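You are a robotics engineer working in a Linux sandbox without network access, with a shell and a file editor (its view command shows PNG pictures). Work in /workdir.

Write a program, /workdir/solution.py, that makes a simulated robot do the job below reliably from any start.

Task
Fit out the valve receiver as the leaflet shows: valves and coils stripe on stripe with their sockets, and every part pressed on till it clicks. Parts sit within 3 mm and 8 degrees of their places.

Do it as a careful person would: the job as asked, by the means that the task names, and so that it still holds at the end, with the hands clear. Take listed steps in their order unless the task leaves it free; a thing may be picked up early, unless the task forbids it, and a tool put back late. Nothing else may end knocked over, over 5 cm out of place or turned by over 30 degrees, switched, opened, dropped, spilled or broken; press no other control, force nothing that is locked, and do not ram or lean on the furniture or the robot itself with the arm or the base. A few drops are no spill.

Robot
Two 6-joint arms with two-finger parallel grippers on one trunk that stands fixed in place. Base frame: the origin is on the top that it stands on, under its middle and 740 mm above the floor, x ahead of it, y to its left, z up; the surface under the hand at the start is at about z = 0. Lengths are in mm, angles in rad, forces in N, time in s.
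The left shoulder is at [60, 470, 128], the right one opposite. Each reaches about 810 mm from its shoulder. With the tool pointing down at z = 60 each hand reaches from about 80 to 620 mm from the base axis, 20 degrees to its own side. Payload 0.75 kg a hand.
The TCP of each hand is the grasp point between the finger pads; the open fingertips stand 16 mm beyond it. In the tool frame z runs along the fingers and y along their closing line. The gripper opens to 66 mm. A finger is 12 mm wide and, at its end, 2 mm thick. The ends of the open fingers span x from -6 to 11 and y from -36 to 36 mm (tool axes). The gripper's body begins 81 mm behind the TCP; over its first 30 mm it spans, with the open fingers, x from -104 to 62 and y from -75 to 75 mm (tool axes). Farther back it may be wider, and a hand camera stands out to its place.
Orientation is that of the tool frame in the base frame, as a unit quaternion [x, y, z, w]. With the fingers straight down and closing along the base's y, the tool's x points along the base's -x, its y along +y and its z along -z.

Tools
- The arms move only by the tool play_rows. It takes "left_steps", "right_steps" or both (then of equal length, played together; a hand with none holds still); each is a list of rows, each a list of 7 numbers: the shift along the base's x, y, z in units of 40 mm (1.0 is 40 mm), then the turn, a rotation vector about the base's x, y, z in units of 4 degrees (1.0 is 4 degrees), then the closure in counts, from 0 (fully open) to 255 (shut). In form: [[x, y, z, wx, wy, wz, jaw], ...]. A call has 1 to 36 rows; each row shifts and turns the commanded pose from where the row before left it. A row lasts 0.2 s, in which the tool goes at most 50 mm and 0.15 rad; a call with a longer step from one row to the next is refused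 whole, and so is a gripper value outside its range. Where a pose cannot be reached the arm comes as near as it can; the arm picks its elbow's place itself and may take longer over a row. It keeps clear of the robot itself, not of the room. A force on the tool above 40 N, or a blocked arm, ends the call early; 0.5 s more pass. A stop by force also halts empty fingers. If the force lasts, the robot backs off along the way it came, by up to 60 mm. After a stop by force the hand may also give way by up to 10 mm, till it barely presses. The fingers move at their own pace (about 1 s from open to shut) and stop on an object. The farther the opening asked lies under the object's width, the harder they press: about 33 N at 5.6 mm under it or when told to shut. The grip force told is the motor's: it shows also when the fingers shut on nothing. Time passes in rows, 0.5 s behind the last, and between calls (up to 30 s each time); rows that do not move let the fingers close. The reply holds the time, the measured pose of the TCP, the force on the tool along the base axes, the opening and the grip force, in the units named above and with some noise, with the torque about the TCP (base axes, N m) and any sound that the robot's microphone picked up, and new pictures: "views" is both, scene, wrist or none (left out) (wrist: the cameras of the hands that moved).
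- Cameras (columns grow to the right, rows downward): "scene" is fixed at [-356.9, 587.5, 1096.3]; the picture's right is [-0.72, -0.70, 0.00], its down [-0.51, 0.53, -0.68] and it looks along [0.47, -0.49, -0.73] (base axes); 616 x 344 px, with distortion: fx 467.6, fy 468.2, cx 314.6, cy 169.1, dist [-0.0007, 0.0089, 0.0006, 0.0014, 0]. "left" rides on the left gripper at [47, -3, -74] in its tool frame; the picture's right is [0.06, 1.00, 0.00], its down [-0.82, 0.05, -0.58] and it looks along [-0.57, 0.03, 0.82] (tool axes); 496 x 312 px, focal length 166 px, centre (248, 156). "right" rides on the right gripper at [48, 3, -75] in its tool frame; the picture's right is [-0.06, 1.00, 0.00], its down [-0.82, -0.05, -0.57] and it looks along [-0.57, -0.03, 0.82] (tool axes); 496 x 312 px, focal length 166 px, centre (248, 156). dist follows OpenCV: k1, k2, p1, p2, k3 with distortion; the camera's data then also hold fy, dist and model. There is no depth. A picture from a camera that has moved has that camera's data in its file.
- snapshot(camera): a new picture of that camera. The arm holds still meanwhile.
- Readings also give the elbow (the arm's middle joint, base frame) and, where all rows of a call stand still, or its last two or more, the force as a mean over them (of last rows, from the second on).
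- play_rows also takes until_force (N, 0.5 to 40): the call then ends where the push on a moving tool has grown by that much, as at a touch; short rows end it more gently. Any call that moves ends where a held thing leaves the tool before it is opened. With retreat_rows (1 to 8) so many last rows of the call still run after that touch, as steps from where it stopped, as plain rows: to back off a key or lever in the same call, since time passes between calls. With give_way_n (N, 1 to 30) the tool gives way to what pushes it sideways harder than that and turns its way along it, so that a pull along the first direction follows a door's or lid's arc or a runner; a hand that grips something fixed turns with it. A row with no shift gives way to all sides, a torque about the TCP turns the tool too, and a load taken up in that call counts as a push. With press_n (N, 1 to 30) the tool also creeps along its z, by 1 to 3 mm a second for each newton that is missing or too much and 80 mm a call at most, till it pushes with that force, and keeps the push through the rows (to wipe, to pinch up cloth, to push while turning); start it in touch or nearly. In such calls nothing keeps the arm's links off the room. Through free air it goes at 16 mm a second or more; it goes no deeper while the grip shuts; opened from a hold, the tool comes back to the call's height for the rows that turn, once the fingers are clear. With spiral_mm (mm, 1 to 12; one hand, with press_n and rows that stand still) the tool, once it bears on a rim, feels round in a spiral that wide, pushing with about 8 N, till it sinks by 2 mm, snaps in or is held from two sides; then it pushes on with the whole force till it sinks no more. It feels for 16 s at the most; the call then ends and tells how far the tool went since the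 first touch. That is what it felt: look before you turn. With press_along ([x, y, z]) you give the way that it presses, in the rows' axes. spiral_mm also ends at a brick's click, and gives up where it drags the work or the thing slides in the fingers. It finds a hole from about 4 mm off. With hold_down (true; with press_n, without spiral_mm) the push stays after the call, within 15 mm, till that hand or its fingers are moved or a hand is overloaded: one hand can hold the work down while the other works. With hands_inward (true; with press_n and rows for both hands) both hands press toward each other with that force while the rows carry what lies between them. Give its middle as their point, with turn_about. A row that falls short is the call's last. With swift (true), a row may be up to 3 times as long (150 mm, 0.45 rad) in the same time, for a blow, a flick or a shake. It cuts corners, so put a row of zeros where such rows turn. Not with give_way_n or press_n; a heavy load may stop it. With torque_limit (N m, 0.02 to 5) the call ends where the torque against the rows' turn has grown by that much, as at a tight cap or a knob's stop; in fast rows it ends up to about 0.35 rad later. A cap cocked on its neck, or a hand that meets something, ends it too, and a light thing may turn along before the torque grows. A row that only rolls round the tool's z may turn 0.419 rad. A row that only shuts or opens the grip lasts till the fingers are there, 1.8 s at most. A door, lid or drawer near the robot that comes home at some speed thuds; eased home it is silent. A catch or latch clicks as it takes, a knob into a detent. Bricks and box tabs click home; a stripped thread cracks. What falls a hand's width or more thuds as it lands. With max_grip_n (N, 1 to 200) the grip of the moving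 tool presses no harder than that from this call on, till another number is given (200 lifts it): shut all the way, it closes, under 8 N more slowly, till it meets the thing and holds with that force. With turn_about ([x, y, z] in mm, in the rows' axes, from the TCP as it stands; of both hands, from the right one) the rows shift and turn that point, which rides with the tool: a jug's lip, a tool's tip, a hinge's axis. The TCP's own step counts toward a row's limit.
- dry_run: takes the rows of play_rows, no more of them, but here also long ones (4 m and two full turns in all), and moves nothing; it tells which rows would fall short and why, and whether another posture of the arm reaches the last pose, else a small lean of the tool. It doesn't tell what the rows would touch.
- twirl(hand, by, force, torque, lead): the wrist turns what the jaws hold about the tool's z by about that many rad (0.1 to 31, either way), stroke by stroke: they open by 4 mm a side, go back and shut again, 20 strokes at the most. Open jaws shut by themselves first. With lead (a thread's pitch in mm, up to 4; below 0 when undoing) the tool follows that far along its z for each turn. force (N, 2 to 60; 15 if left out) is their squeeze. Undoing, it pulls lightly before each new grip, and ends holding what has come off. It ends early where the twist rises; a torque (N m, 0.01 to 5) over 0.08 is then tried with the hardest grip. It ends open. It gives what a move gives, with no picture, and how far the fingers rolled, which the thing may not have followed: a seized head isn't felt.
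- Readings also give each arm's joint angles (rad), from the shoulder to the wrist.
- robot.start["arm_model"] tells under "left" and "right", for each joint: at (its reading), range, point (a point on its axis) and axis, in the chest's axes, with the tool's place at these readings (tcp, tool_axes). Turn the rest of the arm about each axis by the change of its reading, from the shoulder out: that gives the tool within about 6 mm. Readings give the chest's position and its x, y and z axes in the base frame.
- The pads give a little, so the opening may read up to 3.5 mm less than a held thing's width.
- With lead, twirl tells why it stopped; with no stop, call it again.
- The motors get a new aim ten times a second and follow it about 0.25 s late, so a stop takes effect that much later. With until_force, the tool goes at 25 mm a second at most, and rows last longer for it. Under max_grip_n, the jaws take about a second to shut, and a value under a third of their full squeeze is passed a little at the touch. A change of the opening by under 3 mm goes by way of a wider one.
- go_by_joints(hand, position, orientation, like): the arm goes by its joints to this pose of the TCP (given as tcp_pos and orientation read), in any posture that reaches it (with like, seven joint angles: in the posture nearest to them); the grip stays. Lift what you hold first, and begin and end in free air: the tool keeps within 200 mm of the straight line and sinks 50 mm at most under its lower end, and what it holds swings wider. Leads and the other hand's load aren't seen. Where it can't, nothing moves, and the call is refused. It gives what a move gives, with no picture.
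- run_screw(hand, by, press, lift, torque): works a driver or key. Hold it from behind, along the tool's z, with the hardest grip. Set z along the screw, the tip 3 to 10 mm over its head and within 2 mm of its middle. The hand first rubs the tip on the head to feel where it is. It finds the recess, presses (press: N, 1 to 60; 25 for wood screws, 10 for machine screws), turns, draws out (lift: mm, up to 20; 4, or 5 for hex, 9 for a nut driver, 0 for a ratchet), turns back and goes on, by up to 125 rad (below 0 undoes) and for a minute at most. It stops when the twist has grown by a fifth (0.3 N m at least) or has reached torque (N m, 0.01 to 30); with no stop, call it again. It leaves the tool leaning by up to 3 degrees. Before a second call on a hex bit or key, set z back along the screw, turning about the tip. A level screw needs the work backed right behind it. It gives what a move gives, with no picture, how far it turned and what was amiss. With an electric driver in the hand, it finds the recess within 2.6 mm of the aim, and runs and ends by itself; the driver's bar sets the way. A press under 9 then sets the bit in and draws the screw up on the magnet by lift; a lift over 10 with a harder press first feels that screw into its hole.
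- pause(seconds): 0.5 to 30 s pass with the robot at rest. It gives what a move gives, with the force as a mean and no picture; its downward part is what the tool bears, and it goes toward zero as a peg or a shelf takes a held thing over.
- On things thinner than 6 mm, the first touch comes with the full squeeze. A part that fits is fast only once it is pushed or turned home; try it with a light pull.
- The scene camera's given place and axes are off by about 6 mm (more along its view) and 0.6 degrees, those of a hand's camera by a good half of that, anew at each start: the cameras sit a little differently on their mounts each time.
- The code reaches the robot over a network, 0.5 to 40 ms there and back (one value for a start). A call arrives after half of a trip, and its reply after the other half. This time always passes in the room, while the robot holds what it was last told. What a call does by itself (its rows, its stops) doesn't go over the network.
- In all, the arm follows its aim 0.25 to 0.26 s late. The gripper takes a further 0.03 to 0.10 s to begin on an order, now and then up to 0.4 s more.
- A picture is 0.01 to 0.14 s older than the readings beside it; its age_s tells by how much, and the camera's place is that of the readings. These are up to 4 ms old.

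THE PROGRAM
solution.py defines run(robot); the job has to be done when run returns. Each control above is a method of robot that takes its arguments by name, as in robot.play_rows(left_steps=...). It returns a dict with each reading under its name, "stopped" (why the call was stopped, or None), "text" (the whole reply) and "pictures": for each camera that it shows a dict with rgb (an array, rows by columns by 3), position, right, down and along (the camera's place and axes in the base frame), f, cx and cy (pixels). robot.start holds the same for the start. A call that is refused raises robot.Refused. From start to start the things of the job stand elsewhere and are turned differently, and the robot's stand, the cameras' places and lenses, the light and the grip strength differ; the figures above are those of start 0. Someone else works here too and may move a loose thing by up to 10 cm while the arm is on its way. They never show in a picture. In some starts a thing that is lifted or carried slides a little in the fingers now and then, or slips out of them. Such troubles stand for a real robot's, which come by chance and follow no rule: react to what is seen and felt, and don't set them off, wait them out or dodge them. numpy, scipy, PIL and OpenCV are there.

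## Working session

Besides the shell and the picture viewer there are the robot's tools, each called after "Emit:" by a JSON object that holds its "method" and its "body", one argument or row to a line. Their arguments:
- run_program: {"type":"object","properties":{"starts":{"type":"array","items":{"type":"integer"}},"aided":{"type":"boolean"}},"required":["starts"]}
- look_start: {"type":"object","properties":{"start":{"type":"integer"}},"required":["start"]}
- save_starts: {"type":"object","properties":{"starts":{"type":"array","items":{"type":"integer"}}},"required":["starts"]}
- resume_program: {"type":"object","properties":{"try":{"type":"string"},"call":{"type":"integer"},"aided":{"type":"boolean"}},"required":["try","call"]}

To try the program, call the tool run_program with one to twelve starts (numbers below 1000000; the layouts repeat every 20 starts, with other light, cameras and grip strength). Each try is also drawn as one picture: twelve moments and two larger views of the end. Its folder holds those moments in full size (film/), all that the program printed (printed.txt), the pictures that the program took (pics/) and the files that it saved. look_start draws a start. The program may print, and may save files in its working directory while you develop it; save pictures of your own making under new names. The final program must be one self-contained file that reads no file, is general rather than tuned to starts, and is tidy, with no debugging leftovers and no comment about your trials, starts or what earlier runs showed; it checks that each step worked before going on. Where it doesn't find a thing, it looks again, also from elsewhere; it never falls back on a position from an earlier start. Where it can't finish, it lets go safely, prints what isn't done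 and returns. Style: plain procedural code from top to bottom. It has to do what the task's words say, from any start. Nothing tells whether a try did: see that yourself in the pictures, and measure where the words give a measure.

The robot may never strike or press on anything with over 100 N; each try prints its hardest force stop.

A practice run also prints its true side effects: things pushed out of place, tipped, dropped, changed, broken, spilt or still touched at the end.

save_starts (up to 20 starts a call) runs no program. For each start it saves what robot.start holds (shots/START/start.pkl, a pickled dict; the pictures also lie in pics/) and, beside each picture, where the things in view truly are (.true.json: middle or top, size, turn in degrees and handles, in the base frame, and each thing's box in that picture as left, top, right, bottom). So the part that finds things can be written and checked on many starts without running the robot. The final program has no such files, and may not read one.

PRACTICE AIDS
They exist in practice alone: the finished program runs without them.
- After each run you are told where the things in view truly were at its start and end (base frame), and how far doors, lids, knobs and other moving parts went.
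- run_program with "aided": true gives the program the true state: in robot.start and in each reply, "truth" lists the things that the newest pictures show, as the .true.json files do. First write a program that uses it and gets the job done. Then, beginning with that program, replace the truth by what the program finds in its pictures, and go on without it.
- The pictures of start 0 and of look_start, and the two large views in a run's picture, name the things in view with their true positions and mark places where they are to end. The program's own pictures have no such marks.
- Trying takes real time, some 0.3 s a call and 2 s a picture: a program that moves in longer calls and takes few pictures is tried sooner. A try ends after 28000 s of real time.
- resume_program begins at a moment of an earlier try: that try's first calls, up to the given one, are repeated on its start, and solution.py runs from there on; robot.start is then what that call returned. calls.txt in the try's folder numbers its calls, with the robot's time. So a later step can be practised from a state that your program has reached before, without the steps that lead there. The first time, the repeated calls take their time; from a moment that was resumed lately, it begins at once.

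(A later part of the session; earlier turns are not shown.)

```bash
cd /workdir; cat src/45_fitting.py src/50_travel.py src/55_survey.py
```

```text
# ---------------------------------------------------------------- fitting parts to pictures

def frame_of(view, in_hand):
    return view.camera @ inverse(view.mount) if in_hand else np.eye(4)


def fit_solids(solids, start, views, others, stiffness, reaches, in_hand=False):
    """Lays the solids' edges on those of the views. Returns their pose and the share of edges found in each view."""
    m = start
    for reach in reaches:
        motions, matches = [], []
        for view in views:
            frame = frame_of(view, in_hand)
            edges = model_edges(placed(frame @ m, solids), others, view.camera, view.mask, 2.0)
            matches.append(find_edges(view.image, project(view.camera, edges.points), edges, reach))
            motions.append(edge_motion(inverse(frame) @ view.camera, apply(inverse(frame), edges.points),
                                       edges.normals, m[:3, 3]))
        found, weight, _ = np.hstack(matches)
        step = robust_step(np.vstack(motions), found, weight, reach, stiffness, difference(m, start))[0]
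        m = nudged(m, step)
    return m, np.array([weight @ np.exp(-(found - motion @ step) ** 2) / (showing.sum() + 10)
                        for motion, (found, weight, showing) in zip(motions, matches)])


def fit_part(part, start, views, others, springs, reaches, in_hand=False):
    """Fits the part from the pose start on. springs: how stiffly it is held there, in turn and in place."""
    kind, middle = part.kind, shift(0, 0, part.kind.length / 2)
    stiffness = np.diag(np.array(springs, float))
    stiffness[:3, :3] += 1e6 * (kind.turn_step < 90) * np.outer(start[:3, 2], start[:3, 2])
    solids = placed(inverse(middle) @ pose(rz(part.stripe)), kind.solids)
    m, shares = fit_solids(solids, start @ middle, views, others, stiffness, reaches, in_hand)
    return m @ inverse(middle), shares


def stripe_seen(part):
    return part.evidence.max() > 0.35


def stripe_signs(part, m, view, others):
    """For each degree round the base of the part at m, how much the view speaks for or against a stripe there."""
    out = rz(np.radians(np.arange(360))) @ [0, -1, 0]
    points = apply(m, out * part.kind.stripe + np.array([18.5, 21, 23.5, 26])[:, None, None] * UP)
    to_camera, pixels = view.camera[:3, 3] - points, project(view.camera, points)
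    far = np.linalg.norm(to_camera, axis=2)
    facing = (unit(to_camera) * (out @ m[:3, :3].T)).sum(2)
    depth = cast(others, view.camera[:3, 3], -unit(to_camera).reshape(-1, 3))[0].reshape(far.shape)
    seen = (facing > 0.1) & (sample(view.mask, pixels) < 0.5) & (depth > far - 3) & (to_camera @ view.camera[:3, 2] < 0)
    white = (sample(view.image, pixels).min(2) * seen).sum(0) / np.maximum(seen.sum(0), 1)
    seen, degrees = seen.sum(0) >= 2, np.arange(360)
    along, step = unit(pixels[3] - pixels[0]), np.roll(pixels[1], 1, 0) - pixels[1]
    scale = np.maximum(np.abs(along[:, 0] * step[:, 1] - along[:, 1] * step[:, 0]), 0.03)
    gap = np.minimum(6.5 + 1.7 / scale, 26).astype(int)
    flanks = [np.where(seen[k], white[k], np.nan) for k in ((degrees - gap) % 360, (degrees + gap) % 360)]
    middle = np.mean([np.roll(white, k) for k in range(-5, 6)], 0)
    ridge = np.log((middle + 15) / (np.fmax(*flanks) + 15)) * np.where(np.isnan(sum(flanks)), 0.6, 1)
    usable = np.roll(seen, 6) & np.roll(seen, -6) & ~np.isnan(ridge)
    return np.where(usable, np.minimum(scale / 0.25, 1.2) ** 2 * (ridge.clip(0) - 0.42), 0)


def look_for_stripe(part, m, view, others):
    """Gathers what the view tells of the white stripe, and places the stripe where it is seen or may be hidden."""
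    angles = np.radians(np.arange(360))
    part.evidence = part.evidence + stripe_signs(part, m, view, others)
    if stripe_seen(part):
        weights = np.maximum(part.evidence - 0.3 * part.evidence.max(), 0)
        weights *= np.abs(wrap(angles - angles[part.evidence.argmax()])) < 0.3
        part.stripe = np.angle(weights @ np.exp(1j * angles))
    else:
        part.stripe = angles[(np.exp(4 * np.cos(angles[:, None] - angles)) @ part.evidence).argmax()]


def surroundings(part):
    return world.receiver + TABLE + [s for other in world.parts if other is not part and not other.hand
                               for s in placed(other.pose, other.kind.solids)]


def middle_of(part):
    return apply(part.pose, UP * part.kind.length / 2)


def judge(part, start, views, reaches):
    """Fits the resting part to the views from start on. Returns its pose, and how well edges and colours agree."""
    m, shares = fit_part(part, start, views, surroundings(part), (100, 100, 60, 0.03, 0.03, 0.15), reaches)
    return m, shares.sum() / (len(shares) + 0.2) + 0.2 * colour_merit(part.kind, m, views)


def lies(m):
    return np.abs(m[..., 2, 2]) < 0.6


def end_for_end(kind):
    return pose(ry(np.pi), UP * (kind.length + kind.pins))


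def tell_ends(part, views, all_views):
    """Weighs what the views tell of which end of a lying part is which, and turns it round if they speak for that."""
    kind, options = part.kind, []
    if not lies(part.pose):
        part.ends = 1.0
        return
    for start in (part.pose, part.pose @ end_for_end(kind)):
        m, promise = judge(part, start, views, (4, 3, 2, 1.5))
        sign = mouth_sign if kind.pins == 0 else pin_sign if kind.turn_step == 90 else lambda *_: 0
        options.append((promise + 0.2 * sum(sign(m, view) for view in all_views), m, promise))
    margin = part.ends + options[0][0] - options[1][0]
    _, part.pose, part.promise = options[int(margin < 0)]
    part.ends, part.evidence = abs(margin), part.evidence * (margin >= 0)


def see_part(part, view):
    """Refines the pose of a resting part by one more view. Tells whether the view shows it there."""
    m, promise = max((judge(part, part.pose, [view], reaches) for reaches in ((4, 3, 2, 1.5), (10, 7, 5, 3, 2, 1.5))),
                     key=lambda fit: fit[1])
    note("promise", promise)
    if promise < 0.36:
        return False
    moved = np.linalg.norm(apply(m, UP * part.kind.length / 2) - middle_of(part)) > 4
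    part.views = [view] if moved else part.views[-2:] + [view]
    part.pose, part.promise = judge(part, m, part.views, (2, 1.5))
    if part.ends < 0.4:
        tell_ends(part, [view], [view])
    if part.kind.stripe:
        part.evidence *= 1 - moved
        look_for_stripe(part, part.pose, view, surroundings(part))
    return True


def fit_grip(hand, start, view):
    """The held part's pose in the tool's frame, fitted from start on, and the share of its edges that the view shows."""
    springs = (2000, 30, 600, 0.02, 0.3, 0.02)
    m, shares = fit_part(hand.held, start, [view], surroundings(hand.held), springs, (8, 6, 4, 3, 2, 1.5), True)
    return m, shares[0]


def see_grip(hand, view):
    """Finds how the part lies in the fingers, where it may have swung or slid. Tells whether the view shows it."""
    part, fits = hand.held, []
    for pivot, slip in ((0, 0), (0, 7), (0, -7), (0.25, 0), (-0.25, 0), (0, 14), (0, -14), (0.5, 0), (-0.5, 0)):
        start = shift(*PAD) @ pose(ry(pivot)) @ shift(*-PAD) @ hand.grip @ shift(0, 0, -slip)
        fits.append(fit_grip(hand, start, view))
        if fits[0][1] > 0.6:
            break
    else:
        fits += [fit_grip(hand, hand.grip @ end_for_end(part.kind), view)] * (part.kind.turn_step == 90)
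    m, share = max(fits, key=lambda fit: fit[1] + 0.05 * (fit is fits[0]))
    note("share", share, fits[0][1])
    if share > 0.3:
        hand.grip = m
    if part.kind.stripe:
        part.evidence *= 0.3
        look_for_stripe(part, frame_of(view, True) @ hand.grip, view, surroundings(part))
    return share > 0.3


# ---------------------------------------------------------------- moving clear of things

CELL, MAP_CORNER, MAP_SIZE = 2.0, np.array([-160.0, -720.0]), (480, 720)
MARGINS = (3, 6, 10, 16, 24, 34)
TIP_NEED = np.where(finger_points(0)[:, 2] > 4, 0.8, 3.0)


def cells_of(points):
    return np.clip(((points[..., :2] - MAP_CORNER) / CELL + 0.5).astype(np.int32), 0, np.array(MAP_SIZE) - 1)


def with_solids(heights, solids):
    """The height map with these solids on it; all that lies under a solid counts as taken."""
    heights = heights.copy()
    for s in solids:
        points, patch = skin(s, 1000), np.zeros(MAP_SIZE, np.uint8)
        cv2.fillConvexPoly(patch, cv2.convexHull(np.ascontiguousarray(cells_of(points)[:, ::-1])), 1)
        np.maximum(heights, points[:, 2].max(), out=heights, where=patch > 0)
    return heights


def part_solids(without=()):
    """The hulls of the parts that no hand holds."""
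    parts = [part for part in world.parts if not part.hand and not any(part is other for other in without)]
    return [s for part in parts for s in placed(part.pose, part.kind.hull)]


def terrain(without=(), more=()):
    """The height map with the parts on it, as it is and widened by each of the margins."""
    layers = [with_solids(world.heights, part_solids(without) + list(more))]
    for growth in np.diff(np.round(np.r_[0, MARGINS] / CELL - 0.1)).astype(int):
        layers.append(cv2.dilate(layers[-1], cv2.getStructuringElement(cv2.MORPH_ELLIPSE, (2 * growth + 1,) * 2)))
    return np.dstack(layers)


def height_at(ground, points):
    cells = cells_of(points)
    return ground[cells[..., 0], cells[..., 1]]


def margins_kept(ground, points, need):
    """How many of the margins each set of points keeps, with need (mm) to spare above the ground; -1 if it touches."""
    return ((points[..., 2] - need)[..., None] >= height_at(ground, points)).all(-2).sum(-1) - 1


def forearm_points(hand, q):
    along = (rz(q[..., 0]) @ ry(q[..., 1] + q[..., 2]))[..., None, :, 2]
    return apply(tool_at(hand, q), [[0, 0, -HAND_LENGTH]]) - np.linspace(0, FOREARM, 7)[:, None] * along


def hand_room(ground, poses, width):
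    """0 where the hand does not fit, 1 where it only just does, up to 5 where it has plenty of room."""
    return np.clip(np.minimum(margins_kept(ground, apply(poses, finger_points(width)), TIP_NEED) + 1,
                              margins_kept(ground, apply(poses, BODY_POINTS), 7) - 1), 0, 5)


def other_hand(hand):
    return world.hands["left" if hand.side == "right" else "right"]


def free_to_travel(hand, ground, q):
    """Whether hand, forearm and load are well clear of the ground and of the other arm at each of these readings."""
    points = [BODY_POINTS, finger_points(FULL_OPENING)]
    points += [apply(hand.grip, hand.held.kind.points)] if hand.held else []
    points, forearm = apply(tool_at(hand, q), np.vstack(points)), forearm_points(hand, q)
    free = (margins_kept(ground, points, 22) >= 5) & (margins_kept(ground, forearm, 50) == 6)
    other = other_hand(hand)
    joints = read_joints(other)
    balls = np.vstack([forearm_points(other, joints), apply(tool_at(other, joints), [[0, 0, -40], [-30, 0, -115]])])
    own = np.concatenate([points[..., ::4, :], forearm], -2)
    return free & (np.linalg.norm(own[..., None, :] - balls, axis=-1).min((-1, -2)) > 115)


def ladder(hand, q):
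    """Readings that lead up from q: straight up as far as the arm reaches, and then by its shoulder."""
    rungs = [q]
    for _ in range(12):
        above = joints_for(hand, raised(tool_at(hand, rungs[-1]), 22))
        straight = leeway(above) > 0 and np.abs(above - rungs[-1]).max() < 0.3
        rungs.append(above if straight else rungs[-1] - [0, 0.05, 0, 0, 0, 0])
    return np.array(rungs)


def route(hand, ground, goal):
    """A path of joint readings to goal that goes up, across and down, no higher than needed; or None."""
    up, down = ladder(hand, read_joints(hand)), ladder(hand, goal)
    starts, ends = (np.nonzero(free_to_travel(hand, ground, rungs))[0] for rungs in (up, down))
    pairs = [(i, j) for i in starts[::2] for j in ends[::2]]
    for i, j in sorted(pairs, key=lambda pair: (sum(pair), max(pair))):
        across = joint_path(hand, up[i], down[j])
        if free_to_travel(hand, ground, np.linspace(up[i], down[j], 2 * len(across) + 1)).all():
            return list(up[1:i + 1]) + across + list(down[:j][::-1])
    return None


def short_cut(hand, ground, m):
    """A straight path to a pose near by, if the hand has about as much room on the way as at its ends; or None."""
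    path = line_path(hand, tool(hand), m, 15.0) if np.linalg.norm(m[:3, 3] - tool(hand)[:3, 3]) < 140 else None
    if path is None or hand.held:
        return None
    room = hand_room(ground, tool_at(hand, np.array([read_joints(hand)] + path)), FULL_OPENING * (1 - hand.jaw / 255))
    return path if room.min() >= np.clip(min(room[0], room[-1]), 3, 4) else None


def travel(hand, ground, m):
    """Takes the tool to m. Tells whether it got there."""
    goal = joints_for(hand, m)
    path = short_cut(hand, ground, m) or route(hand, ground, goal) if leeway(goal) > -1e-6 else None
    return path is not None and drive(hand, path)


def rise(hand, ground):
    """Lifts the hand until it is well clear of everything."""
    rungs = ladder(hand, read_joints(hand))
    free = free_to_travel(hand, ground, rungs)
    return drive(hand, list(rungs[1:max(free.argmax(), 2) + 1 if free.any() else 7]))


def slide(hand, m, step=25.0):
    """Takes the tool to m along a straight line. Tells whether it got there."""
    path = line_path(hand, tool(hand), m, step)
    return path is not None and drive(hand, path)


def park(hand, ground):
    side = np.sign(SHOULDERS[hand.side][1])
    rest = pose(leaning(-10 * side, 0), SHOULDERS[hand.side] + [230, -40 * side, 130])
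    return np.linalg.norm(tool(hand)[:3, 3] - rest[:3, 3]) < 40 or travel(hand, ground, rest)


# ---------------------------------------------------------------- choosing where to look from

def view_worth(ground, cameras, mask, points, facing=UP):
    """How well each camera sees each point on a surface with this facing, from 0 to 1, and from which direction."""
    local = apply(inverse(cameras), points)
    depth = np.maximum(local[..., 2], 1)
    column, row = np.moveaxis(local[..., :2] / depth[..., None] * FOCAL + CENTRE, -1, 0)
    free = 1 - mask[row.clip(0, HEIGHT - 1).astype(int), column.clip(0, WIDTH - 1).astype(int)]
    back = cameras[:, None, :3, 3] - points
    for height in (20, 45, 80):
        on_the_way = points + back * (height / np.maximum(back[..., 2:], 1))
        free = free * (on_the_way[..., 2] > height_at(ground[..., 0], on_the_way))
    sharp = np.minimum(230 / np.sqrt(depth * np.linalg.norm(back, axis=2)), 1.15) ** 2
    return np.float32(free * sharp * np.clip(((unit(back) * facing).sum(-1) - 0.35) / 0.35, 0, 1)), np.float32(unit(back))


def choose_views(ground, points, count, taken, facing):
    """Hands and tool poses that together show the points best, beyond what the views already taken show."""
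    options = []
    middle, spread = points.mean(0), np.ptp(points, axis=0) / 2 + 140
    for hand in world.hands.values():
        random = np.random.default_rng(len(taken))
        places = np.c_[middle[:2] + spread[:2] * random.uniform(-1, 1, (3000, 2)), random.uniform(150, 250, 3000)]
        poses = pose(leaning(random.uniform(-180, 180, 3000), random.uniform(-28, 22, 3000)), places)
        q = joints_for(hand, poses)
        usable = np.nonzero((leeway(q) > 0.08) & (np.abs(q[:, 3]) < 1) & (np.abs(q[:, 5]) < 2.4))[0][:900]
        usable = usable[free_to_travel(hand, ground, q[usable])][:450]
        mask = finger_mask(mount(hand), FULL_OPENING, 10)
        mask[:12] = mask[:, :12] = mask[:, -12:] = 1
        options += [(hand, m, worth, directions) for m, worth, directions
                    in zip(poses[usable], *view_worth(ground, poses[usable] @ mount(hand), mask, points, facing))]
    if not options:
        return []
    worth, directions = np.array([o[2] for o in options]), np.array([o[3] for o in options])
    fresh, covered, chosen = np.ones_like(worth), np.zeros(len(points)), []
    known = [[result[0] for result in view_worth(ground, view.camera[None], view.mask, points, facing)]
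             for view in taken]
    while len(chosen) < count:
        if known:
            seen, seen_from = known.pop()
        else:
            chosen.append(((1 - np.exp(-worth * fresh)) @ np.exp(-covered)).argmax())
            seen, seen_from = worth[chosen[-1]] * fresh[chosen[-1]], directions[chosen[-1]]
        covered += seen
        fresh *= 1 - np.minimum(seen, 0.9) * np.exp(((directions * seen_from).sum(2) - 1) / 0.07)
    return [options[i][:2] for i in chosen]


def look_over(ground, points, count, taken, facing=UP):
    """Takes this many more pictures of the points."""
    stations, views = choose_views(ground, points, count, taken, facing), []
    for hand in world.hands.values():
        left = [m for owner, m in stations if owner is hand]
        if left:
            park(other_hand(hand), ground)
        while left:
            joints = joints_for(hand, np.array(left))
            m = left.pop(np.abs((joints - read_joints(hand)) * [3, 3, 2, 1, 1, 1]).max(1).argmin())
            hand.jaw = 0.0
            if travel(hand, ground, m):
                views.append(look(hand))
        park(hand, ground)
    return views


def table_points(ground, low, high, step):
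    """Points where the middle of a part may be, between these corners."""
    places = np.stack(np.meshgrid(*[np.arange(a, b, step) for a, b in zip(low, high)]), -1).reshape(-1, 2)
    heights = height_at(ground[..., 0], places)
    return np.c_[places, heights + 15][heights < SOCKET_TOP + 1]
```

```bash
cd /workdir; cat src/57_finding.py src/58_room.py
```

```text
# ---------------------------------------------------------------- finding the parts

LEVELS = np.array([4.0, 10, 16, 22, 29, 39, 52, 66, 80, 93, 108])
WORK_AREA, UNKNOWN_HEIGHT = np.array([300, 410]), 120.0


def fused(views, images, points):
    """For each point the weighted mean of what the views' images hold where they show it, and the sum of weights."""
    total, weights = 0, 0
    for view, image in zip(views, images):
        pixels, worth = sight(view, points)
        total, weights = total + sample(image, pixels) * worth[..., None], weights + worth
    return total / (weights[..., None] + 0.4), weights


def floor_between(low, high):
    """A grid of points on the table, the board and the deck, with the board's edge smoothed to a ramp."""
    places = np.dstack(np.meshgrid(*[np.arange(a, b, PITCH) for a, b in zip(low, high)], indexing="ij"))
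    heights = height_at(with_solids(np.zeros(MAP_SIZE, np.float32), world.receiver[:2]), places)
    ramped = cv2.GaussianBlur(np.minimum(heights, BOARD_TOP), (0, 0), 2.5)
    return np.dstack([places, np.where(heights > BOARD_TOP, heights, ramped)])


def clutter_depth(views, floor):
    """How deep each point of the floor lies within a wide stretch that is unseen or covered by something unknown."""
    strange, weights = fused(views, [view.strange[..., None] for view in views], floor + 8 * UP)
    covered = (strange[..., 0] * (weights + 0.4) >= 2.2 * weights) | (weights < 0.05)
    disc = cv2.getStructuringElement(cv2.MORPH_ELLIPSE, (17, 17))
    return cv2.distanceTransform(cv2.morphologyEx(np.uint8(covered), cv2.MORPH_OPEN, disc), cv2.DIST_L2, 3) * PITCH


def colour_volume(views, floor):
    """For each shade of the palette, each level and each point of the floor, how much the views speak for it."""
    def images():
        for view in views:
            yield np.dstack([cv2.dilate(likeness(view.balanced, view.strange, shade), np.ones((1 + 2 * (vivid > 0.2),) * 2))
                             for shade, vivid in enumerate(VIVID)])

    volume = fused(views, images(), floor + LEVELS[:, None, None, None] * UP)[0]
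    return np.pad(np.moveaxis(volume, -1, 0), [(0, 0), (0, 0), (20, 20), (20, 20)])


def attitudes(kind):
    """The ways in which a part may rest: its turn, and the height of its middle."""
    spins = rz(np.radians(HEADINGS))
    upright = [(spin, kind.length / 2) for spin in spins[:12 if kind.turn_step == 90 else 1]]
    return upright + [(spin @ rx(np.pi / 2), kind.lying) for spin in spins]


def merit_maps(kind, volume):
    """For each attitude and each point of the floor, how much the colours speak for a part of this kind."""
    maps = np.zeros((len(attitudes(kind)), *np.subtract(volume.shape[2:], 40)), np.float32)
    for merit, (rotation, height) in zip(maps, attitudes(kind)):
        merit -= 0.4 * (kind.length < 50 and height > 12)
        for point, weight, shade in zip(*probes(kind, rotation)):
            i, j = np.rint(point[:2] / PITCH).astype(int) + 20
            layer = volume[shade, np.abs(LEVELS - height - point[2]).argmin(), i:i + len(merit), j:j + merit.shape[1]]
            merit += weight * (layer if weight > 0 else np.maximum(layer, 0))
    return maps


def best_views(views, point, count):
    worth = [sight(view, point + [[0, 0, 22], [15, 0, 22], [-15, 0, 22], [0, 15, 22], [0, -15, 22]])[1].mean()
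             for view in views]
    return [views[i] for i in np.argsort(worth)[::-1][:count] if worth[i] > 0.3 * max(worth)]


def next_guess(kind, merits, floor, views):
    """Takes the best pose out of the merit maps, and fits a part from there on."""
    ways = attitudes(kind)
    way, i, j = np.unravel_index(merits.argmax(), merits.shape)
    rotation, height = ways[way]
    part = new_part(kind, pose(rotation, floor[i, j] + UP * height) @ shift(0, 0, -kind.length / 2))
    near = np.linalg.norm(floor - floor[i, j], axis=2) < 0.25 * kind.length + 6
    for merit, (other, _) in zip(merits, ways):
        merit[near] -= 9 if other[:, 2] @ rotation[:, 2] > 0.4 else 0.12
    part.views = best_views(views, middle_of(part), 5)
    if part.views:
        part.pose, part.promise = judge(part, part.pose, part.views, (6, 4, 3, 2, 1.5))
    return part


def overlapping(part, others):
    axis = apply(part.pose, np.linspace(0.25, 0.85, 4)[:, None] * part.kind.length * UP)
    return distance([s for other in others for s in placed(other.pose, other.kind.hull)], axis).min() < 3


def pick_out(wanted, views, floor):
    """The likeliest part for each of the wanted kinds, the large ones first; they keep off the parts already known."""
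    volume, crowded, found = colour_volume(views, floor), clutter_depth(views, floor) > 8, []
    for narrowest, widest in ((31, 99), (25, 31), (0, 25)):
        missing = [name for name in wanted if narrowest < KINDS[name].widest + 9 * (KINDS[name].length > 50) <= widest]
        known, guesses = [part for part in world.parts + found if not part.hand], []
        taken = with_solids(cv2.dilate(world.heights, np.ones((7, 7))),
                            [s for part in known for s in placed(raised(part.pose, 30), part.kind.hull)])
        for name in dict.fromkeys(missing):
            merits = merit_maps(KINDS[name], volume)
            merits[:, crowded | (height_at(taken, floor) > floor[..., 2] + 22)] = -9
            guesses += [next_guess(KINDS[name], merits, floor, views) for _ in range(10 + 6 * missing.count(name))]
        for part in sorted(guesses, key=lambda guess: -guess.promise):
            if part.kind.name in missing and part.views and not overlapping(part, known):
                missing.remove(part.kind.name)
                known.append(part)
                found.append(part)
                tell_ends(part, part.views, views)
    return found


def wary_terrain():
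    """The terrain for travel while parts may stand anywhere."""
    ground = terrain()
    ground[..., 1:] = np.maximum(ground[..., 1:], UNKNOWN_HEIGHT)
    return ground


def survey(low, high, count, taken=()):
    """This many more views of the table between these corners."""
    ground = wary_terrain()
    points = table_points(ground, low, high, np.sqrt(np.prod(high - low) / 450))
    points[::5, 2] += 60
    return look_over(ground, points, count, list(taken))


def look_closer(parts, taken):
    """More views of these parts, and into the ends of those that are cans."""
    ends = np.array([apply(part.pose, UP * height) for part in parts for height in (0, part.kind.length)])
    facing = [sign * part.pose[:3, 2] if part.kind.pins == 0 and lies(part.pose) else UP
              for part in parts for sign in (-1, 1)]
    return look_over(wary_terrain(), ends + 3 * np.array(facing), min(len(parts) + 1, 6), taken, np.array(facing))


def take_in(views, low, high):
    """Adds the missing parts that the views show between these corners, looking again where they leave a doubt."""
    floor = floor_between(low, high)
    for enough in (0.62, 0.56, 0.5, 0.42):
        found = pick_out(world.missing, views, floor)
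        note("picked", [(p.kind.name, middle_of(p), p.promise, p.ends) for p in found])
        for part in found:
            if part.promise > enough and part.ends > enough - 0.47:
                world.parts.append(part)
                world.missing.remove(part.kind.name)
                for view in part.views if part.kind.stripe else ():
                    look_for_stripe(part, part.pose, view, surroundings(part))
        doubtful = [part for part in found if part.promise > 0.35 and not any(part is known for known in world.parts)]
        if not world.missing or enough < 0.45:
            return
        views = views + (look_closer(doubtful, views) if doubtful else [])
        if sum(part.promise > 0.5 for part in doubtful) < len(world.missing):
            views = views + survey(low, high, 2, views)


def work_area():
    return world.board[:2, 3] - WORK_AREA, world.board[:2, 3] + WORK_AREA


def search_everywhere():
    take_in(survey(*work_area(), 16), *work_area())


def find_lost():
    """Looks for each part that was not where it should be: first near there, then everywhere."""
    for part in [part for part in world.parts if part.lost]:
        world.parts = [other for other in world.parts if other is not part]
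        others, place, known = world.missing, middle_of(part), len(world.parts)
        note("LOST", part.kind.name, place)
        world.missing = [part.kind.name]
        take_in(survey(place[:2] - 140, place[:2] + 140, 5), place[:2] - 150, place[:2] + 150)
        if world.missing:
            search_everywhere()
        for found in world.parts[known:]:
            if np.linalg.norm(middle_of(found) - place) < 10:
                found.trusted, found.failures = True, part.failures
        world.missing += others


# ---------------------------------------------------------------- getting to know the place

ROBOT_BODY = [cone(0, 0, 0, 900, 45, 45, (40, 42, 55))] + [
    cone(x, y, 0, top, radius, radius, (35, 35, 36)) for x, y, _ in SHOULDERS.values()
    for top, radius in ((25, 105), (130, 70))]
OUT_OF_BOUNDS = [box(745, 900, -900, 900, 0, 400), box(-200, 900, -900, -660, 0, 400), box(-200, 900, 660, 900, 0, 400)]
BEHIND_BOARD = np.array([190, 0, 0])


def scene_pixels(picture, points):
    x, y, z = ((points - picture["position"]) @ picture[axis] for axis in ("right", "down", "along"))
    return np.stack([x / z * picture["f"] + picture["cx"], y / z * picture["fy"] + picture["cy"]], -1)


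def scene_agreement(picture, image, solids, m, shifts):
    """For each shift of the solids from m, how well their colours correlate with the scene camera's picture."""
    solids, origin = placed(m, solids), picture["position"]
    corners = unit(np.vstack([skin(s, 1000) for s in solids]) - origin)
    axes = np.array([picture["right"], picture["down"], picture["along"]])
    slopes = (corners @ axes[:2].T) / (corners @ axes[2:].T)
    grid = np.meshgrid(*np.linspace(slopes.min(0) - 0.02, slopes.max(0) + 0.02, 48).T, [1])
    rays = unit(np.dstack(grid).reshape(-1, 3) @ axes)
    depth, index, colours, _ = cast(solids, origin, rays)
    widened = cv2.dilate(np.where(index < 0, 0, depth).reshape(48, 48), np.ones((5, 5))).ravel()
    points = (origin + rays * np.where(index < 0, widened, depth)[:, None])[widened > 0]
    expected = log_colour(np.where(index[:, None] < 0, TABLE[0].top, colours))[widened > 0]
    seen = sample(image, scene_pixels(picture, points + shifts[:, None]))
    expected, seen = (3 * logs - 2.5 * logs.mean(-1, keepdims=True) for logs in (expected, seen))
    expected, seen = (unit((logs - logs.mean(-2, keepdims=True)).reshape(logs.shape[:-2] + (-1,)))
                      for logs in (expected, seen))
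    return seen @ expected


def find_in_scene(picture, solids, middle, spread):
    """The pose on the table, about middle, at which the solids agree best with the scene picture, and how well."""
    matrix = np.array([[picture["f"], 0, picture["cx"]], [0, picture["fy"], picture["cy"]], [0, 0, 1]])
    image = log_colour(cv2.undistort(picture["rgb"], matrix, np.array(picture["dist"], float)))
    best = (-1, shift(*middle, 0))
    for reach, step, turns in ((spread, 20, range(-64, 65, 8)), (24, 6, range(-8, 9, 2)), (8, 2, np.arange(-2, 2.1, 0.5))):
        offsets = np.arange(-reach, reach + 1, step)
        shifts, start, best = np.dstack(np.meshgrid(offsets, offsets, [0])).reshape(-1, 3), best[1], (-1, None)
        for m in start @ pose(rz(np.radians(turns))):
            scores = scene_agreement(picture, cv2.GaussianBlur(image, (0, 0), 0.5 + step / 10), solids, m, shifts)
            best = max(best, (scores.max(), shift(*shifts[scores.argmax()]) @ m), key=lambda pair: pair[0])
    return best


def leaflet_steps(m, play=(0, 0)):
    """The leaflet at m as a flight of steps for the height map, with this much play forwards and sideways."""
    return placed(m, [box(-play[0], 193, -210 - play[1], 210 + play[1], 0, 4)] + [
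        box(8 + 0.51 * z - play[0], 193, -210 - play[1], 210 + play[1], 0, z + 8) for z in range(0, 262, 8)])


def find_leaflet(views):
    """The pose behind the receiver at which the views show paper just within the leaflet's outline and not round it."""
    sides = [apply(LEAFLET[1].pose, [(0, y * sign, z) for z in range(-140, -20, 10) for sign in (-1, 1)])
             for y in (203, 217)]
    inside, outside = (np.vstack([rim, [(x, y, 3) for y in range(-200, 201, 20)]]) for rim, x in zip(sides, (6, -7)))
    places = BEHIND_BOARD + np.dstack(np.meshgrid(np.arange(-30, 31, 3), np.arange(-80, 81, 4), [0])).reshape(-1, 3)
    poses = (world.board @ pose(rz(np.radians([-2, 0, 2]))[:, None], places)).reshape(-1, 4, 4)
    paper = [np.exp(-unlikeness(view.balanced, np.array(PAPER), 0.75, 1.45, 1, 0.04))[..., None] for view in views]
    scores = fused(views, paper, apply(poses, inside))[0] - fused(views, paper, apply(poses, outside))[0]
    return poses[scores.mean((1, 2)).argmax()]


def map_room(leaflet_solids, clutter=np.zeros(MAP_SIZE, np.float32)):
    world.heights = with_solids(clutter, world.receiver + ROBOT_BODY + OUT_OF_BOUNDS + leaflet_solids)


def clutter_heights(views):
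    """How high the things may be that lie round the board, or that may lie where the views do not reach."""
    floor = floor_between(MAP_CORNER, MAP_CORNER + CELL * np.array(MAP_SIZE))
    heights = np.clip(1.8 * (clutter_depth(views, floor) - PITCH), 0, UNKNOWN_HEIGHT) * (floor[..., 2] < BOARD_TOP / 2)
    return cv2.resize(np.float32(heights), MAP_SIZE[::-1])


def meet_receiver(hand):
    """Looks at the receiver until two views agree on it, which calibrates the arm. Tells whether they did."""
    side, agreed = np.sign(SHOULDERS[hand.side][1]), 0
    unlearnt, ground = (hand.errors, hand.covariance), wary_terrain()
    park(other_hand(hand), ground)
    for x, y, z, heading, lean in ((-80, 10, 250, 0, 0), (-20, 120, 230, -50, -10), (-120, -30, 220, 10, 12),
                                   (-40, 60, 280, -20, -15), (-100, 110, 240, -35, 5)):
        if travel(hand, ground, world.board @ pose(leaning(heading * side, lean), (x, y * side, z))):
            quality = look(hand).quality
            note("meet", hand.side, quality)
            agreed = agreed + 1 if quality > 0.28 else 0
            if not agreed:
                hand.errors, hand.covariance = unlearnt
            if agreed == 2:
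                return True
    return False


def get_to_know_the_place():
    """Finds the receiver, calibrates the arms on it, and finds what lies round it. Tells whether that worked."""
    picture = robot.start["pictures"]["scene"]
    for attempt in range(3):
        world.board = find_in_scene(picture, receiver_solids(), (380, 0), 240)[1]
        world.receiver = placed(world.board, receiver_solids())
        map_room(leaflet_steps(world.board @ shift(*BEHIND_BOARD), (30, 80)))
        for side in SHOULDERS:
            world.hands[side] = new_hand(side)
        if all(meet_receiver(hand) for hand in world.hands.values()):
            break
        for hand in world.hands.values():
            park(hand, wary_terrain())
        picture = robot.snapshot(camera="scene")["pictures"]["scene"]
    else:
        return False
    views = survey(*work_area(), 18)
    for view in views:
        view.camera = tool_at(view.hand, view.joints) @ mount(view.hand)
        set_against(view)
    leaflet = find_leaflet(views)
    world.fixtures = placed(leaflet, LEAFLET) + ROBOT_BODY
    for view in views:
        set_against(view)
    map_room(leaflet_steps(leaflet, (3, 8)), clutter_heights(views))
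    take_in(views, *work_area())
    return True
```

```bash
cd /workdir; cat src/60_planning.py src/70_handling.py
```

```text
# ---------------------------------------------------------------- planning grasps and regrasps

HEADINGS = np.arange(0, 360, 15)
SPINS = pose(rz(np.radians(HEADINGS)))
SLANTS = (-100, -80, -62, -45, -25, 0, 12, 22, 32, 42, 52, 62, 72, 82, 94, 108, 122, 138)
SKEWS = (0, -14, 14, -27, 27)
NEVER = 1000.0
ROOM_COST = np.array([NEVER, 20, 7, 3, 1, 0])
WIDE, NARROW = 18.0, 7.0
PAD = np.array([4.0, 0, 16])


def grasp_set(kind):
    """The tool's poses in the part's frame, by heading and by slant and height, and what each of the latter costs."""
    poses, choices = [], []
    skin_points = np.vstack([skin(s, 3) for s in kind.hull])
    for height, width in kind.holds:
        for slant in SLANTS:
            sine, cosine = np.abs([np.sin(np.radians(slant)), np.cos(np.radians(slant))])
            beyond = np.clip((kind.bite - 6 * cosine) / sine, -1, 3 + 6 * sine ** 2) if sine > 0.5 else 3
            m = pose(leaning(90, slant), UP * height) @ shift(*UP * beyond - PAD)
            x, y, z = apply(inverse(m), skin_points).T
            low, high, gap = (np.interp(-z, -FINGER[:, 0], FINGER[:, i]) for i in (1, 2, 3))
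            pinched = (z < 16) & (x > low) & (x < high) & (np.abs(y) > width / 2 + gap + 1.1)
            if not pinched.any() and distance(HAND_BODY, np.c_[x, y, z]).min() > 9:
                poses.append(pose(rz(-np.pi / 2)) @ m)
                choices.append((slant, height, width))
    slant, height, width = np.array(choices).T
    cost = 2.5 * (slant < 0) + 1.0 * (np.abs(slant) > 100) + np.zeros((len(HEADINGS), 1))
    cost[HEADINGS % kind.turn_step != 0] = NEVER
    return Record(poses=SPINS[:, None] @ np.array(poses), slant=slant, height=height, width=width, cost=cost)


def access_cost(hands, ground, kind, poses, width, lift=38):
    """What it costs each of the hands to come down on these tool poses from lift above, round a part this wide."""
    costs = np.full((len(hands),) + poses.shape[:-2], NEVER)
    level = (np.abs(poses[..., 2, 1]) < (0.55 if kind.turn_step < 90 else 0.3)) & (poses[..., 2, 2] < -0.1)
    some, width = poses[level], np.broadcast_to(width, level.shape)[level]
    found = np.zeros((len(hands), len(some))) + 16 * some[:, 2, 1] ** 2
    for cost, hand in zip(found, hands):
        q, above = joints_for(hand, some), joints_for(hand, raised(some, lift))
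        spare = np.minimum(leeway(q), leeway(above))
        smooth = np.abs(above - q).max(-1) < 0.3 + lift / 150
        clear = margins_kept(ground, forearm_points(hand, q), 50) == len(MARGINS)
        cost += np.where((spare > 0.02) & smooth & clear, 14 * np.maximum(0.25 - spare, 0), NEVER)
        cost += 0.6 * np.abs(q[:, 3]) + 0.2 * np.abs(q[:, 5]) + 1.5 * np.maximum(1.2 - q[:, 2], 0)
    usable = (found < NEVER).any(0)
    some, width = some[usable], width[usable]
    room = ROOM_COST[hand_room(ground, some, width + WIDE)]
    tight = room > 3
    room[tight] = np.minimum(room[tight], 3 + ROOM_COST[hand_room(ground, raised(some[tight], 0.45 * kind.bite),
                                                                  width[tight] + NARROW)])
    found[:, usable] += room
    costs[:, level] = np.minimum(found, NEVER)
    return costs


def passing_width(kind, m, width):
    """The width that the fingers must clear on their way down to a grip this wide on a part at m."""
    return np.where(lies(m), width, kind.widest)


def seat_poses(part, seat):
    """The poses of the part's frame in which it sits rightly in this seat."""
    return seat @ pose(rz(-part.stripe)) @ SPINS[::part.kind.symmetry // 15]


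def fitting_cost(hands, ground, kind, poses, seat):
    """What it costs to fit a part that is held with the tool at these poses: low, slanted, in sight of the stripe."""
    slant = np.degrees(np.arctan2(-poses[..., 2, 0], -poses[..., 2, 2]))
    height = apply(poses, PAD)[..., 2] - seat[2, 3]
    cost = 0.08 * np.abs(slant - kind.best_slant) + 0.12 * np.abs(height - kind.best_height) + NEVER * (slant < -8)
    if kind.stripe:
        aside = np.degrees(np.arccos(np.clip(poses[..., :3, 1] @ -seat[:3, 0], -1, 1)))
        cost = cost + (aside / 32) ** 2 + NEVER * (aside > 56)
    return np.minimum(cost + access_cost(hands, ground, kind, poses, kind.widest - 6, kind.entry + 32), NEVER)


def free_spots(ground, radius, count):
    """Flat places of this radius beside the chassis, well spread and as roomy as can be."""
    heights = np.ascontiguousarray(ground[..., 0])
    disc = cv2.getStructuringElement(cv2.MORPH_ELLIPSE, (2 * int(radius / CELL) + 1,) * 2)
    flat = (cv2.dilate(heights, disc) - cv2.erode(heights, disc) < 1) & (heights < BOARD_TOP + 1)
    room = cv2.distanceTransform(np.uint8(heights < BOARD_TOP + 4), cv2.DIST_L2, 3) * CELL
    places = np.dstack(np.meshgrid(np.arange(-240, 150, 10), np.arange(-320, 321, 10))).reshape(-1, 2)
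    places, handy = places + world.board[:2, 3], -0.05 * np.abs(places[:, 0] + 110)
    merit = np.where(height_at(flat, places), np.minimum(height_at(room, places), 75), 0) + handy
    spots = []
    while len(spots) < count and merit.max() > radius:
        best = places[merit.argmax()]
        spots.append(np.r_[best, height_at(heights, best)])
        merit[np.linalg.norm(places - best, axis=1) < 75] = 0
    return spots


def resting_poses(ground, kind):
    """Poses in which a part of this kind can be put down, and for each a cost by its spin about its own axis."""
    poses, costs = [], []
    if kind.stripe:
        rings = apply(world.board, [(x, y, RING_TOP - kind.pins) for x, y in RINGS])
        poses += [shift(*ring) for ring in rings if height_at(ground, ring)[MARGINS.index(24) + 1] < RING_TOP + 1]
    elif kind.pins < 1:
        poses += [shift(*spot) for spot in free_spots(ground, 24, 12)]
    costs += [np.full(len(HEADINGS), 8.0)] * len(poses)
    for spot in free_spots(ground, kind.length / 2 + 14, 4) if kind.length > kind.widest else ():
        for heading in np.radians(HEADINGS[::3]):
            poses.append(pose(rz(heading) @ rx(np.pi / 2), spot + UP * kind.lying) @ shift(0, 0, -kind.length / 2))
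            costs.append(np.where(HEADINGS % (180 if kind.turn_step == 90 else 15), NEVER, 13.0))
    return np.array(poses).reshape(-1, 4, 4), np.array(costs).reshape(-1, len(HEADINGS))


def make_plan(part, seat, ground):
    """What it costs to get the part into the seat from each grasp: at once, and by putting it down on the way."""
    kind, hands, spins = part.kind, list(world.hands.values()), np.arange(len(HEADINGS))
    grasps = grasp_set(kind)
    fitting = fitting_cost(hands, ground, kind, seat_poses(part, seat)[0] @ grasps.poses, seat)
    fitting = np.min([np.roll(fitting, -k, 1) for k in spins[::kind.symmetry // 15]], 0)
    rests, rest_costs = resting_poses(ground, kind)
    access = [access_cost(hands, ground, kind, m @ grasps.poses, passing_width(kind, m, grasps.width)) for m in rests]
    access = np.float32(access).reshape((-1,) + fitting.shape)[:, :, (spins[:, None] + spins) % len(spins)]
    by_resting = NEVER
    for _ in range(3):
        held = np.float32(np.minimum(fitting, by_resting) + grasps.cost)
        resting = np.minimum((access + held[:, None]).min((1, 3, 4)), 80)
        if kind.stripe:
            resting = 0.5 * resting + 0.25 * (np.roll(resting, 1, 1) + np.roll(resting, -1, 1))
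        resting = resting + rest_costs
        by_resting = (access + np.float32(resting)[:, None, :, None, None]).min((0, 2), initial=NEVER)
    return Record(grasps=grasps, fitting=fitting, by_resting=by_resting, rests=rests, resting=resting, seat=seat,
                  ground=ground, stripe=part.stripe)


def choose_grasp(part, plan, ground, may_fit):
    """The best way to begin: its cost, its hand, the tool's pose in the part's frame, and the part's width there.
    The fingers may come askew to a lying part, which turns as they shut."""
    hands, grasps, kind = list(world.hands.values()), plan.grasps, part.kind
    onward = grasps.cost + np.minimum(plan.by_resting, plan.fitting + NEVER * (not may_fit))
    for side, grasp in part.failures:
        onward[list(world.hands).index(side)] += 6 * np.exp(-np.abs(grasps.poses - grasp)[..., :3, :3].sum((-1, -2)))
    best, middles = None, pose(position=np.outer(grasps.height, UP))
    for skew in SKEWS if lies(part.pose) else SKEWS[:1]:
        poses = middles @ pose(turn(part.pose[2, :3] * np.radians(skew))) @ inverse(middles) @ grasps.poses
        width = passing_width(kind, part.pose, grasps.width) / np.cos(np.radians(skew)) + 0.15 * abs(skew)
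        costs = access_cost(hands, ground, kind, part.pose @ poses, width) + onward + 0.25 * abs(skew)
        hand, heading, choice = np.unravel_index(costs.argmin(), costs.shape)
        if best is None or costs.min() < best.cost:
            best = Record(cost=costs.min(), hand=hands[hand], approach=poses[heading, choice], passing=width[choice],
                          grasp=grasps.poses[heading, choice], width=grasps.width[choice])
    return best


def choose_target(hand, plan, may_fit):
    """The best way on with the part in the hand: its cost, the pose to bring it to, and whether that is its seat."""
    part, grasp, ground = hand.held, inverse(hand.grip), plan.ground
    seats, rests = seat_poses(part, plan.seat), (plan.rests[:, None] @ SPINS).reshape(-1, 4, 4)
    fitting = fitting_cost([hand], ground, part.kind, seats @ grasp, plan.seat)[0] + NEVER * (not may_fit)
    resting = access_cost([hand], ground, part.kind, rests @ grasp, part.kind.widest)[0] + plan.resting.ravel()
    targets = np.concatenate([seats, rests])
    costs = np.r_[fitting, resting] + np.linalg.norm(targets[:, :3, 3] - tool(hand)[:3, 3], axis=1) / 400
    return Record(cost=costs.min(), pose=targets[costs.argmin()], fits=costs.argmin() < len(seats))


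# ---------------------------------------------------------------- picking up, putting down and pressing home

TOUCH, FIRM = 6.0, 22.0
# where to try for a hole next, forwards and sideways from where it is seen
SEARCH = ((0, 0), (0, 0), (1.5, 0), (-1.5, 0), (0, 1.5), (0, -1.5))


def note(*words):
    pass


def offset(hand, aim):
    """How the held part, or else the tool, lies against where the tool's pose aim would put it."""
    return difference(tool(hand) @ hand.grip, aim @ hand.grip)


def come_down(hand, goal, tolerance, sway=5.0):
    """Brings the tool over goal within the tolerance, a little above it. Tells whether that worked."""
    for attempt in range(6):
        if not swoop(hand, raised(goal, 4 if attempt else 8), sway):
            return False
        off = offset(hand, goal)
        note("swoop", off[3:], np.degrees(off[:3]), hand.idle)
        if max(np.hypot(*off[3:5]) / tolerance, off[5] / 14, np.linalg.norm(off[:3]) / 0.03) < 1 + 0.2 * attempt:
            return True
    return False


def lower(hand, goal, slack):
    """Goes on down to within slack of goal's height, unless something bears the hand. Returns the height left."""
    above = offset(hand, goal)[5]
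    for _ in range(14):
        if above < slack:
            break
        if above > 28:
            step = 12
            slide(hand, raised(goal, above - step), 6.0)
        else:
            step = np.clip(0.8 * above, 2.5, 6)
            nudge(hand, [move(-UP * step / 2)] * 2 + [STILL])
        before, above = above, offset(hand, goal)[5]
        note("lower", offset(hand, goal)[3:], push(hand))
        if push(hand) > TOUCH and before - above < 0.6 * step or world.reading["stopped"]:
            break
    return above


def rock(hand, step, radius, twist):
    """Shifts the held part by step while its foot goes round a circle and it twists about the upright."""
    a = np.radians(np.arange(0, 360, 60))
    circle = np.c_[0 * a, 0 * a, twist * np.sin(a), radius * np.cos(a), radius * np.sin(a), 0 * a]
    nudge(hand, np.diff(np.vstack([STILL, circle, STILL]), axis=0) + move(step) / 7,
          turn_about=list(tool(hand)[:3, :3] @ hand.grip[:3, 3]))


def feel_in(hand, aim, inside):
    """Lowers the held part, and rubs it round lightly if it is borne too soon. Tells whether it got below inside."""
    lower(hand, aim, min(inside - 2, 4))
    for rub in range(3):
        off = offset(hand, aim)
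        if off[5] < inside or off[5] > 28 or clicked():
            break
        rock(hand, np.r_[-0.7 * off[3:5], np.clip(push(hand) - TOUCH - 1, -4, 3)], 2 + rub, 0.07 + 0.035 * rub)
        note("rub", offset(hand, aim)[3:], np.degrees(offset(hand, aim)[:3]), push(hand))
    return offset(hand, aim)[5] < inside


def clicked():
    heard = [sound for sound in world.sounds if any(word in sound for word in ("snap", "click", "pop"))]
    return bool(heard) and "pop" not in heard[-1]


def push_home(hand, aim):
    """Rocks the part down until it clicks or the push is firm, then eases off. A push alone would spread the arm, so
    it also pulls inwards."""
    stroke = 4 * (UP + 0.37 * outward(hand))
    for _ in range(9):
        if clicked() or push(hand) > FIRM or offset(hand, aim)[5] < -5 or world.reading["stopped"]:
            break
        rock(hand, -stroke, 1.5, 0.04)
        note("push", offset(hand, aim)[3:], np.degrees(offset(hand, aim)[:3]), push(hand), world.sounds)
    for _ in range(6):
        if push(hand) > 2 * TOUCH:
            nudge(hand, [move(stroke), STILL])


def holds_fast(hand, seat):
    """Pulls at the part with a grip so light that it slips on a part that has clicked home. Tells whether it did."""
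    nudge(hand, [STILL] * 4, max_grip_n=2)
    before = tool(hand)
    for _ in range(6):
        if tool(hand)[2, 3] < before[2, 3] + 6:
            nudge(hand, [move(3 * UP)] * 2 + [STILL])
    view = look(hand)
    frame = frame_of(view, True)
    fits = [fit_grip(hand, start, view) for start in (hand.grip, inverse(frame) @ before @ hand.grip)]
    hand.grip = max(fits, key=lambda fit: fit[1])[0]
    note("pulled", tool(hand)[2, 3] - before[2, 3], [(frame @ m)[:3, 3] - seat[:3, 3] for m, _ in fits], [s for _, s in fits], world.sounds)
    return np.linalg.norm((frame @ hand.grip)[:3, 3] - seat[:3, 3]) < 4.5


def roomiest(ground, kind, m, width):
    """The opening, and the tool's pose at or just above m, that leave the fingers the most room."""
    options = [(min(width + more, FULL_OPENING), raised(m, lift * kind.bite), penalty + 3 * lift)
               for more, penalty in ((32, 0), (WIDE, 0.4), (12, 1.2), (NARROW, 2.5)) for lift in (0, 0.15, 0.3, 0.45)]
    return min(options, key=lambda option: ROOM_COST[hand_room(ground, option[1], option[0])] + option[2])[:2]


def look_before(hand, ground, m):
    """Takes the open hand to where its camera overlooks the grasp m. Tells whether it got there."""
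    poses = [raised(m @ shift(10, 0, -back), lift) for lift in (0, 25, 50) for back in (60, 85)]
    poses = np.concatenate([poses, tool_at(hand, ladder(hand, joints_for(hand, m))[3:])])
    good = (leeway(joints_for(hand, poses)) > 0.01) & (hand_room(ground, poses, FULL_OPENING) >= 4)
    hand.jaw = 0.0
    return good.any() and travel(hand, ground, poses[good.argmax()])


def still_there(part, hand):
    """Looks at the part. Tells whether it lies about as it was thought to."""
    before = part.pose
    part.lost = not see_part(part, look(hand)) and not part.trusted
    change = difference(part.pose, before)
    note("seen", change[3:], np.degrees(change[:3]), "stripe", part.evidence.max(), np.degrees(part.stripe), part.ends)
    return not part.lost and np.linalg.norm(change[3:]) < 9 and np.linalg.norm(change[:3]) < 0.3


def let_go(hand, width):
    """Opens the fingers and lifts the hand clear."""
    part = hand.held
    set_opening(hand, width)
    hand.held, hand.grip, part.hand, part.views = None, np.eye(4), None, []
    rise(hand, terrain())


def lose(hand):
    """Lets go of a part that has slipped out of the fingers or will not stay as it is, to be looked for."""
    part = hand.held
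    part.pose, part.lost = tool(hand) @ hand.grip, True
    part.pose[2, 3] = 0
    let_go(hand, FULL_OPENING)


def check_grip(hand):
    """Looks how the part lies in the fingers. Returns the view, or None if the part has slipped out."""
    view = look(hand)
    if opening(hand) < 0.4 * min(width for _, width in hand.held.kind.holds):
        lose(hand)
        return None
    see_grip(hand, view)
    note("grip", view.quality, opening(hand), hand.grip[:3, 3], hand.grip[:3, 2], "stripe", hand.held.evidence.max(), np.degrees(hand.held.stripe))
    return view


def pick_up(part, choice):
    """Grips the part and lifts it. Tells whether it hangs in the fingers."""
    hand, ground = choice.hand, terrain([part])
    width, goal = roomiest(ground, part.kind, part.pose @ choice.approach, choice.passing)
    hand.jaw = jaw_count(width)
    if not travel(hand, terrain(), raised(goal, 28)) or not still_there(part, hand):
        return False
    width, goal = roomiest(ground, part.kind, part.pose @ choice.approach, choice.passing)
    hand.jaw, part.trusted = jaw_count(width), False
    note("pick", "open", width, "pose", part.pose[:3, 3], part.pose[:3, 2])
    sway = 5 if lies(part.pose) else np.clip((width - choice.passing) / 2 - 5, 0, 5)
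    if not come_down(hand, goal, 1.8, sway) or lower(hand, goal, 1) > 1 + 0.4 * part.kind.bite:
        rise(hand, terrain())
        return False
    grip = inverse(choice.grasp) @ choice.approach @ inverse(tool(hand)) @ part.pose
    set_opening(hand, 0)
    hand.held, part.hand = part, hand
    hand.grip = shift(0, -apply(grip, apply(choice.grasp, PAD) * UP)[1], 0) @ grip
    note("shut", opening(hand), "expected", choice.width)
    if not choice.width - 6 < opening(hand) < choice.width + 4:
        let_go(hand, width)
        return False
    rise(hand, ground)
    return check_grip(hand) is not None


def line_up(hand, ground, view, poses, entry, tolerance):
    """Brings the held part just over the nearest of these poses. Returns the tool's pose that would put it there, going
    by the view, or None if it cannot be done."""
    nearest = poses[((tool(hand) @ hand.grip)[:3, :3] * poses[:, :3, :3]).sum((1, 2)).argmax()]
    aim = tool_at(hand, view.joints) @ inverse(frame_of(view, True)) @ nearest @ inverse(hand.grip)
    free = hand_room(ground, raised(aim, 2), opening(hand)) > 0 and leeway(joints_for(hand, aim)) > 0
    note("line up", aim, free)
    return aim if free and come_down(hand, raised(aim, entry + 2), tolerance) else None


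def put_down(hand, ground, m):
    """Sets the held part down in the pose m, which may be in a ring. Tells whether that worked."""
    part, entry = hand.held, 0 if lies(m) else height_at(ground[..., 0], m[:3, 3]) - m[2, 3]
    if not travel(hand, ground, raised(m, entry + 24) @ inverse(hand.grip)):
        return False
    for _ in range(3):
        view = check_grip(hand)
        aim = view and line_up(hand, ground, view, m[None], entry, 1.5 if entry else 4)
        if aim is None:
            return False
        if feel_in(hand, aim, 6) and lower(hand, aim, 1) < 5:
            note("down", offset(hand, aim)[3:], np.degrees(offset(hand, aim)[:3]), push(hand))
            part.pose = shift(*offset(hand, aim)[3:5] * (not entry), 0) @ m
            let_go(hand, roomiest(ground, part.kind, aim, part.kind.widest)[0])
            return True
        slide(hand, raised(aim, entry + 18), 8.0)
    return False


def lay_aside(hand):
    """Sets the held part down on any free place, however it lies in the fingers."""
    ground = terrain()
    points = np.vstack([apply(hand.grip, hand.held.kind.points), finger_points(FULL_OPENING)])
    for spot in free_spots(ground, 40, 10):
        for heading in (0, 45, -45, 90, -90):
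            m = pose(leaning(heading, 0), spot + UP * points[:, 2].max())
            if hand_room(ground, raised(m, 2), FULL_OPENING) > 2 and travel(hand, ground, raised(m, 20)):
                swoop(hand, raised(m, 12), 0)
                lower(hand, m, 1)
                return lose(hand)
    lose(hand)


def leave_seated(hand, ground, aim, seat):
    """Lets go of the part that has been pressed home, and looks whether it stays there."""
    part = hand.held
    part.pose, world.sounds = pose((aim @ hand.grip)[:3, :3], seat[:3, 3]), []
    seated = part.pose
    let_go(hand, roomiest(ground, part.kind, aim, part.kind.widest - 2)[0])
    see_part(part, look(hand))
    note("left", difference(part.pose, seated)[3:], np.degrees(difference(part.pose, seated)[:3]))
    part.lost = any("pop" in sound for sound in world.sounds)
    if not part.lost and np.linalg.norm(middle_of(part) - apply(seated, UP * part.kind.length / 2)) < 7:
        part.pose, part.seated = seated, True


def press_home(hand, ground, seat):
    """Fits the held part into its seat and lets go of it, or else keeps it in the hand."""
    part, kind, barred = hand.held, hand.held.kind, 0
    poses = seat_poses(part, seat) @ inverse(hand.grip)
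    if not travel(hand, ground, raised(poses[fitting_cost([hand], ground, kind, poses, seat)[0].argmin()], kind.entry + 22)):
        return
    for forwards, sideways in SEARCH:
        view = check_grip(hand)
        if view is None or kind.stripe and not stripe_seen(part):
            return
        across = tool(hand)[:3, 1] * [1, 1, 0]
        place = shift(*sideways * across + forwards * np.cross(across, UP)) @ seat
        aim = line_up(hand, ground, view, seat_poses(part, place), kind.entry, 1.0)
        if aim is None:
            return
        world.sounds = []
        if feel_in(hand, aim, min(kind.entry - 3.5, 7.5)):
            push_home(hand, aim)
            if clicked() and offset(hand, aim)[5] < 5 or holds_fast(hand, seat):
                return leave_seated(hand, ground, aim, seat)
            set_opening(hand, 0)
        barred += offset(hand, aim)[5] > 60
        slide(hand, raised(aim, kind.entry + 18), 8.0)
        if barred == 2:  # only the closed end of a can is borne so high
            hand.grip = hand.grip @ end_for_end(kind)
            return
```

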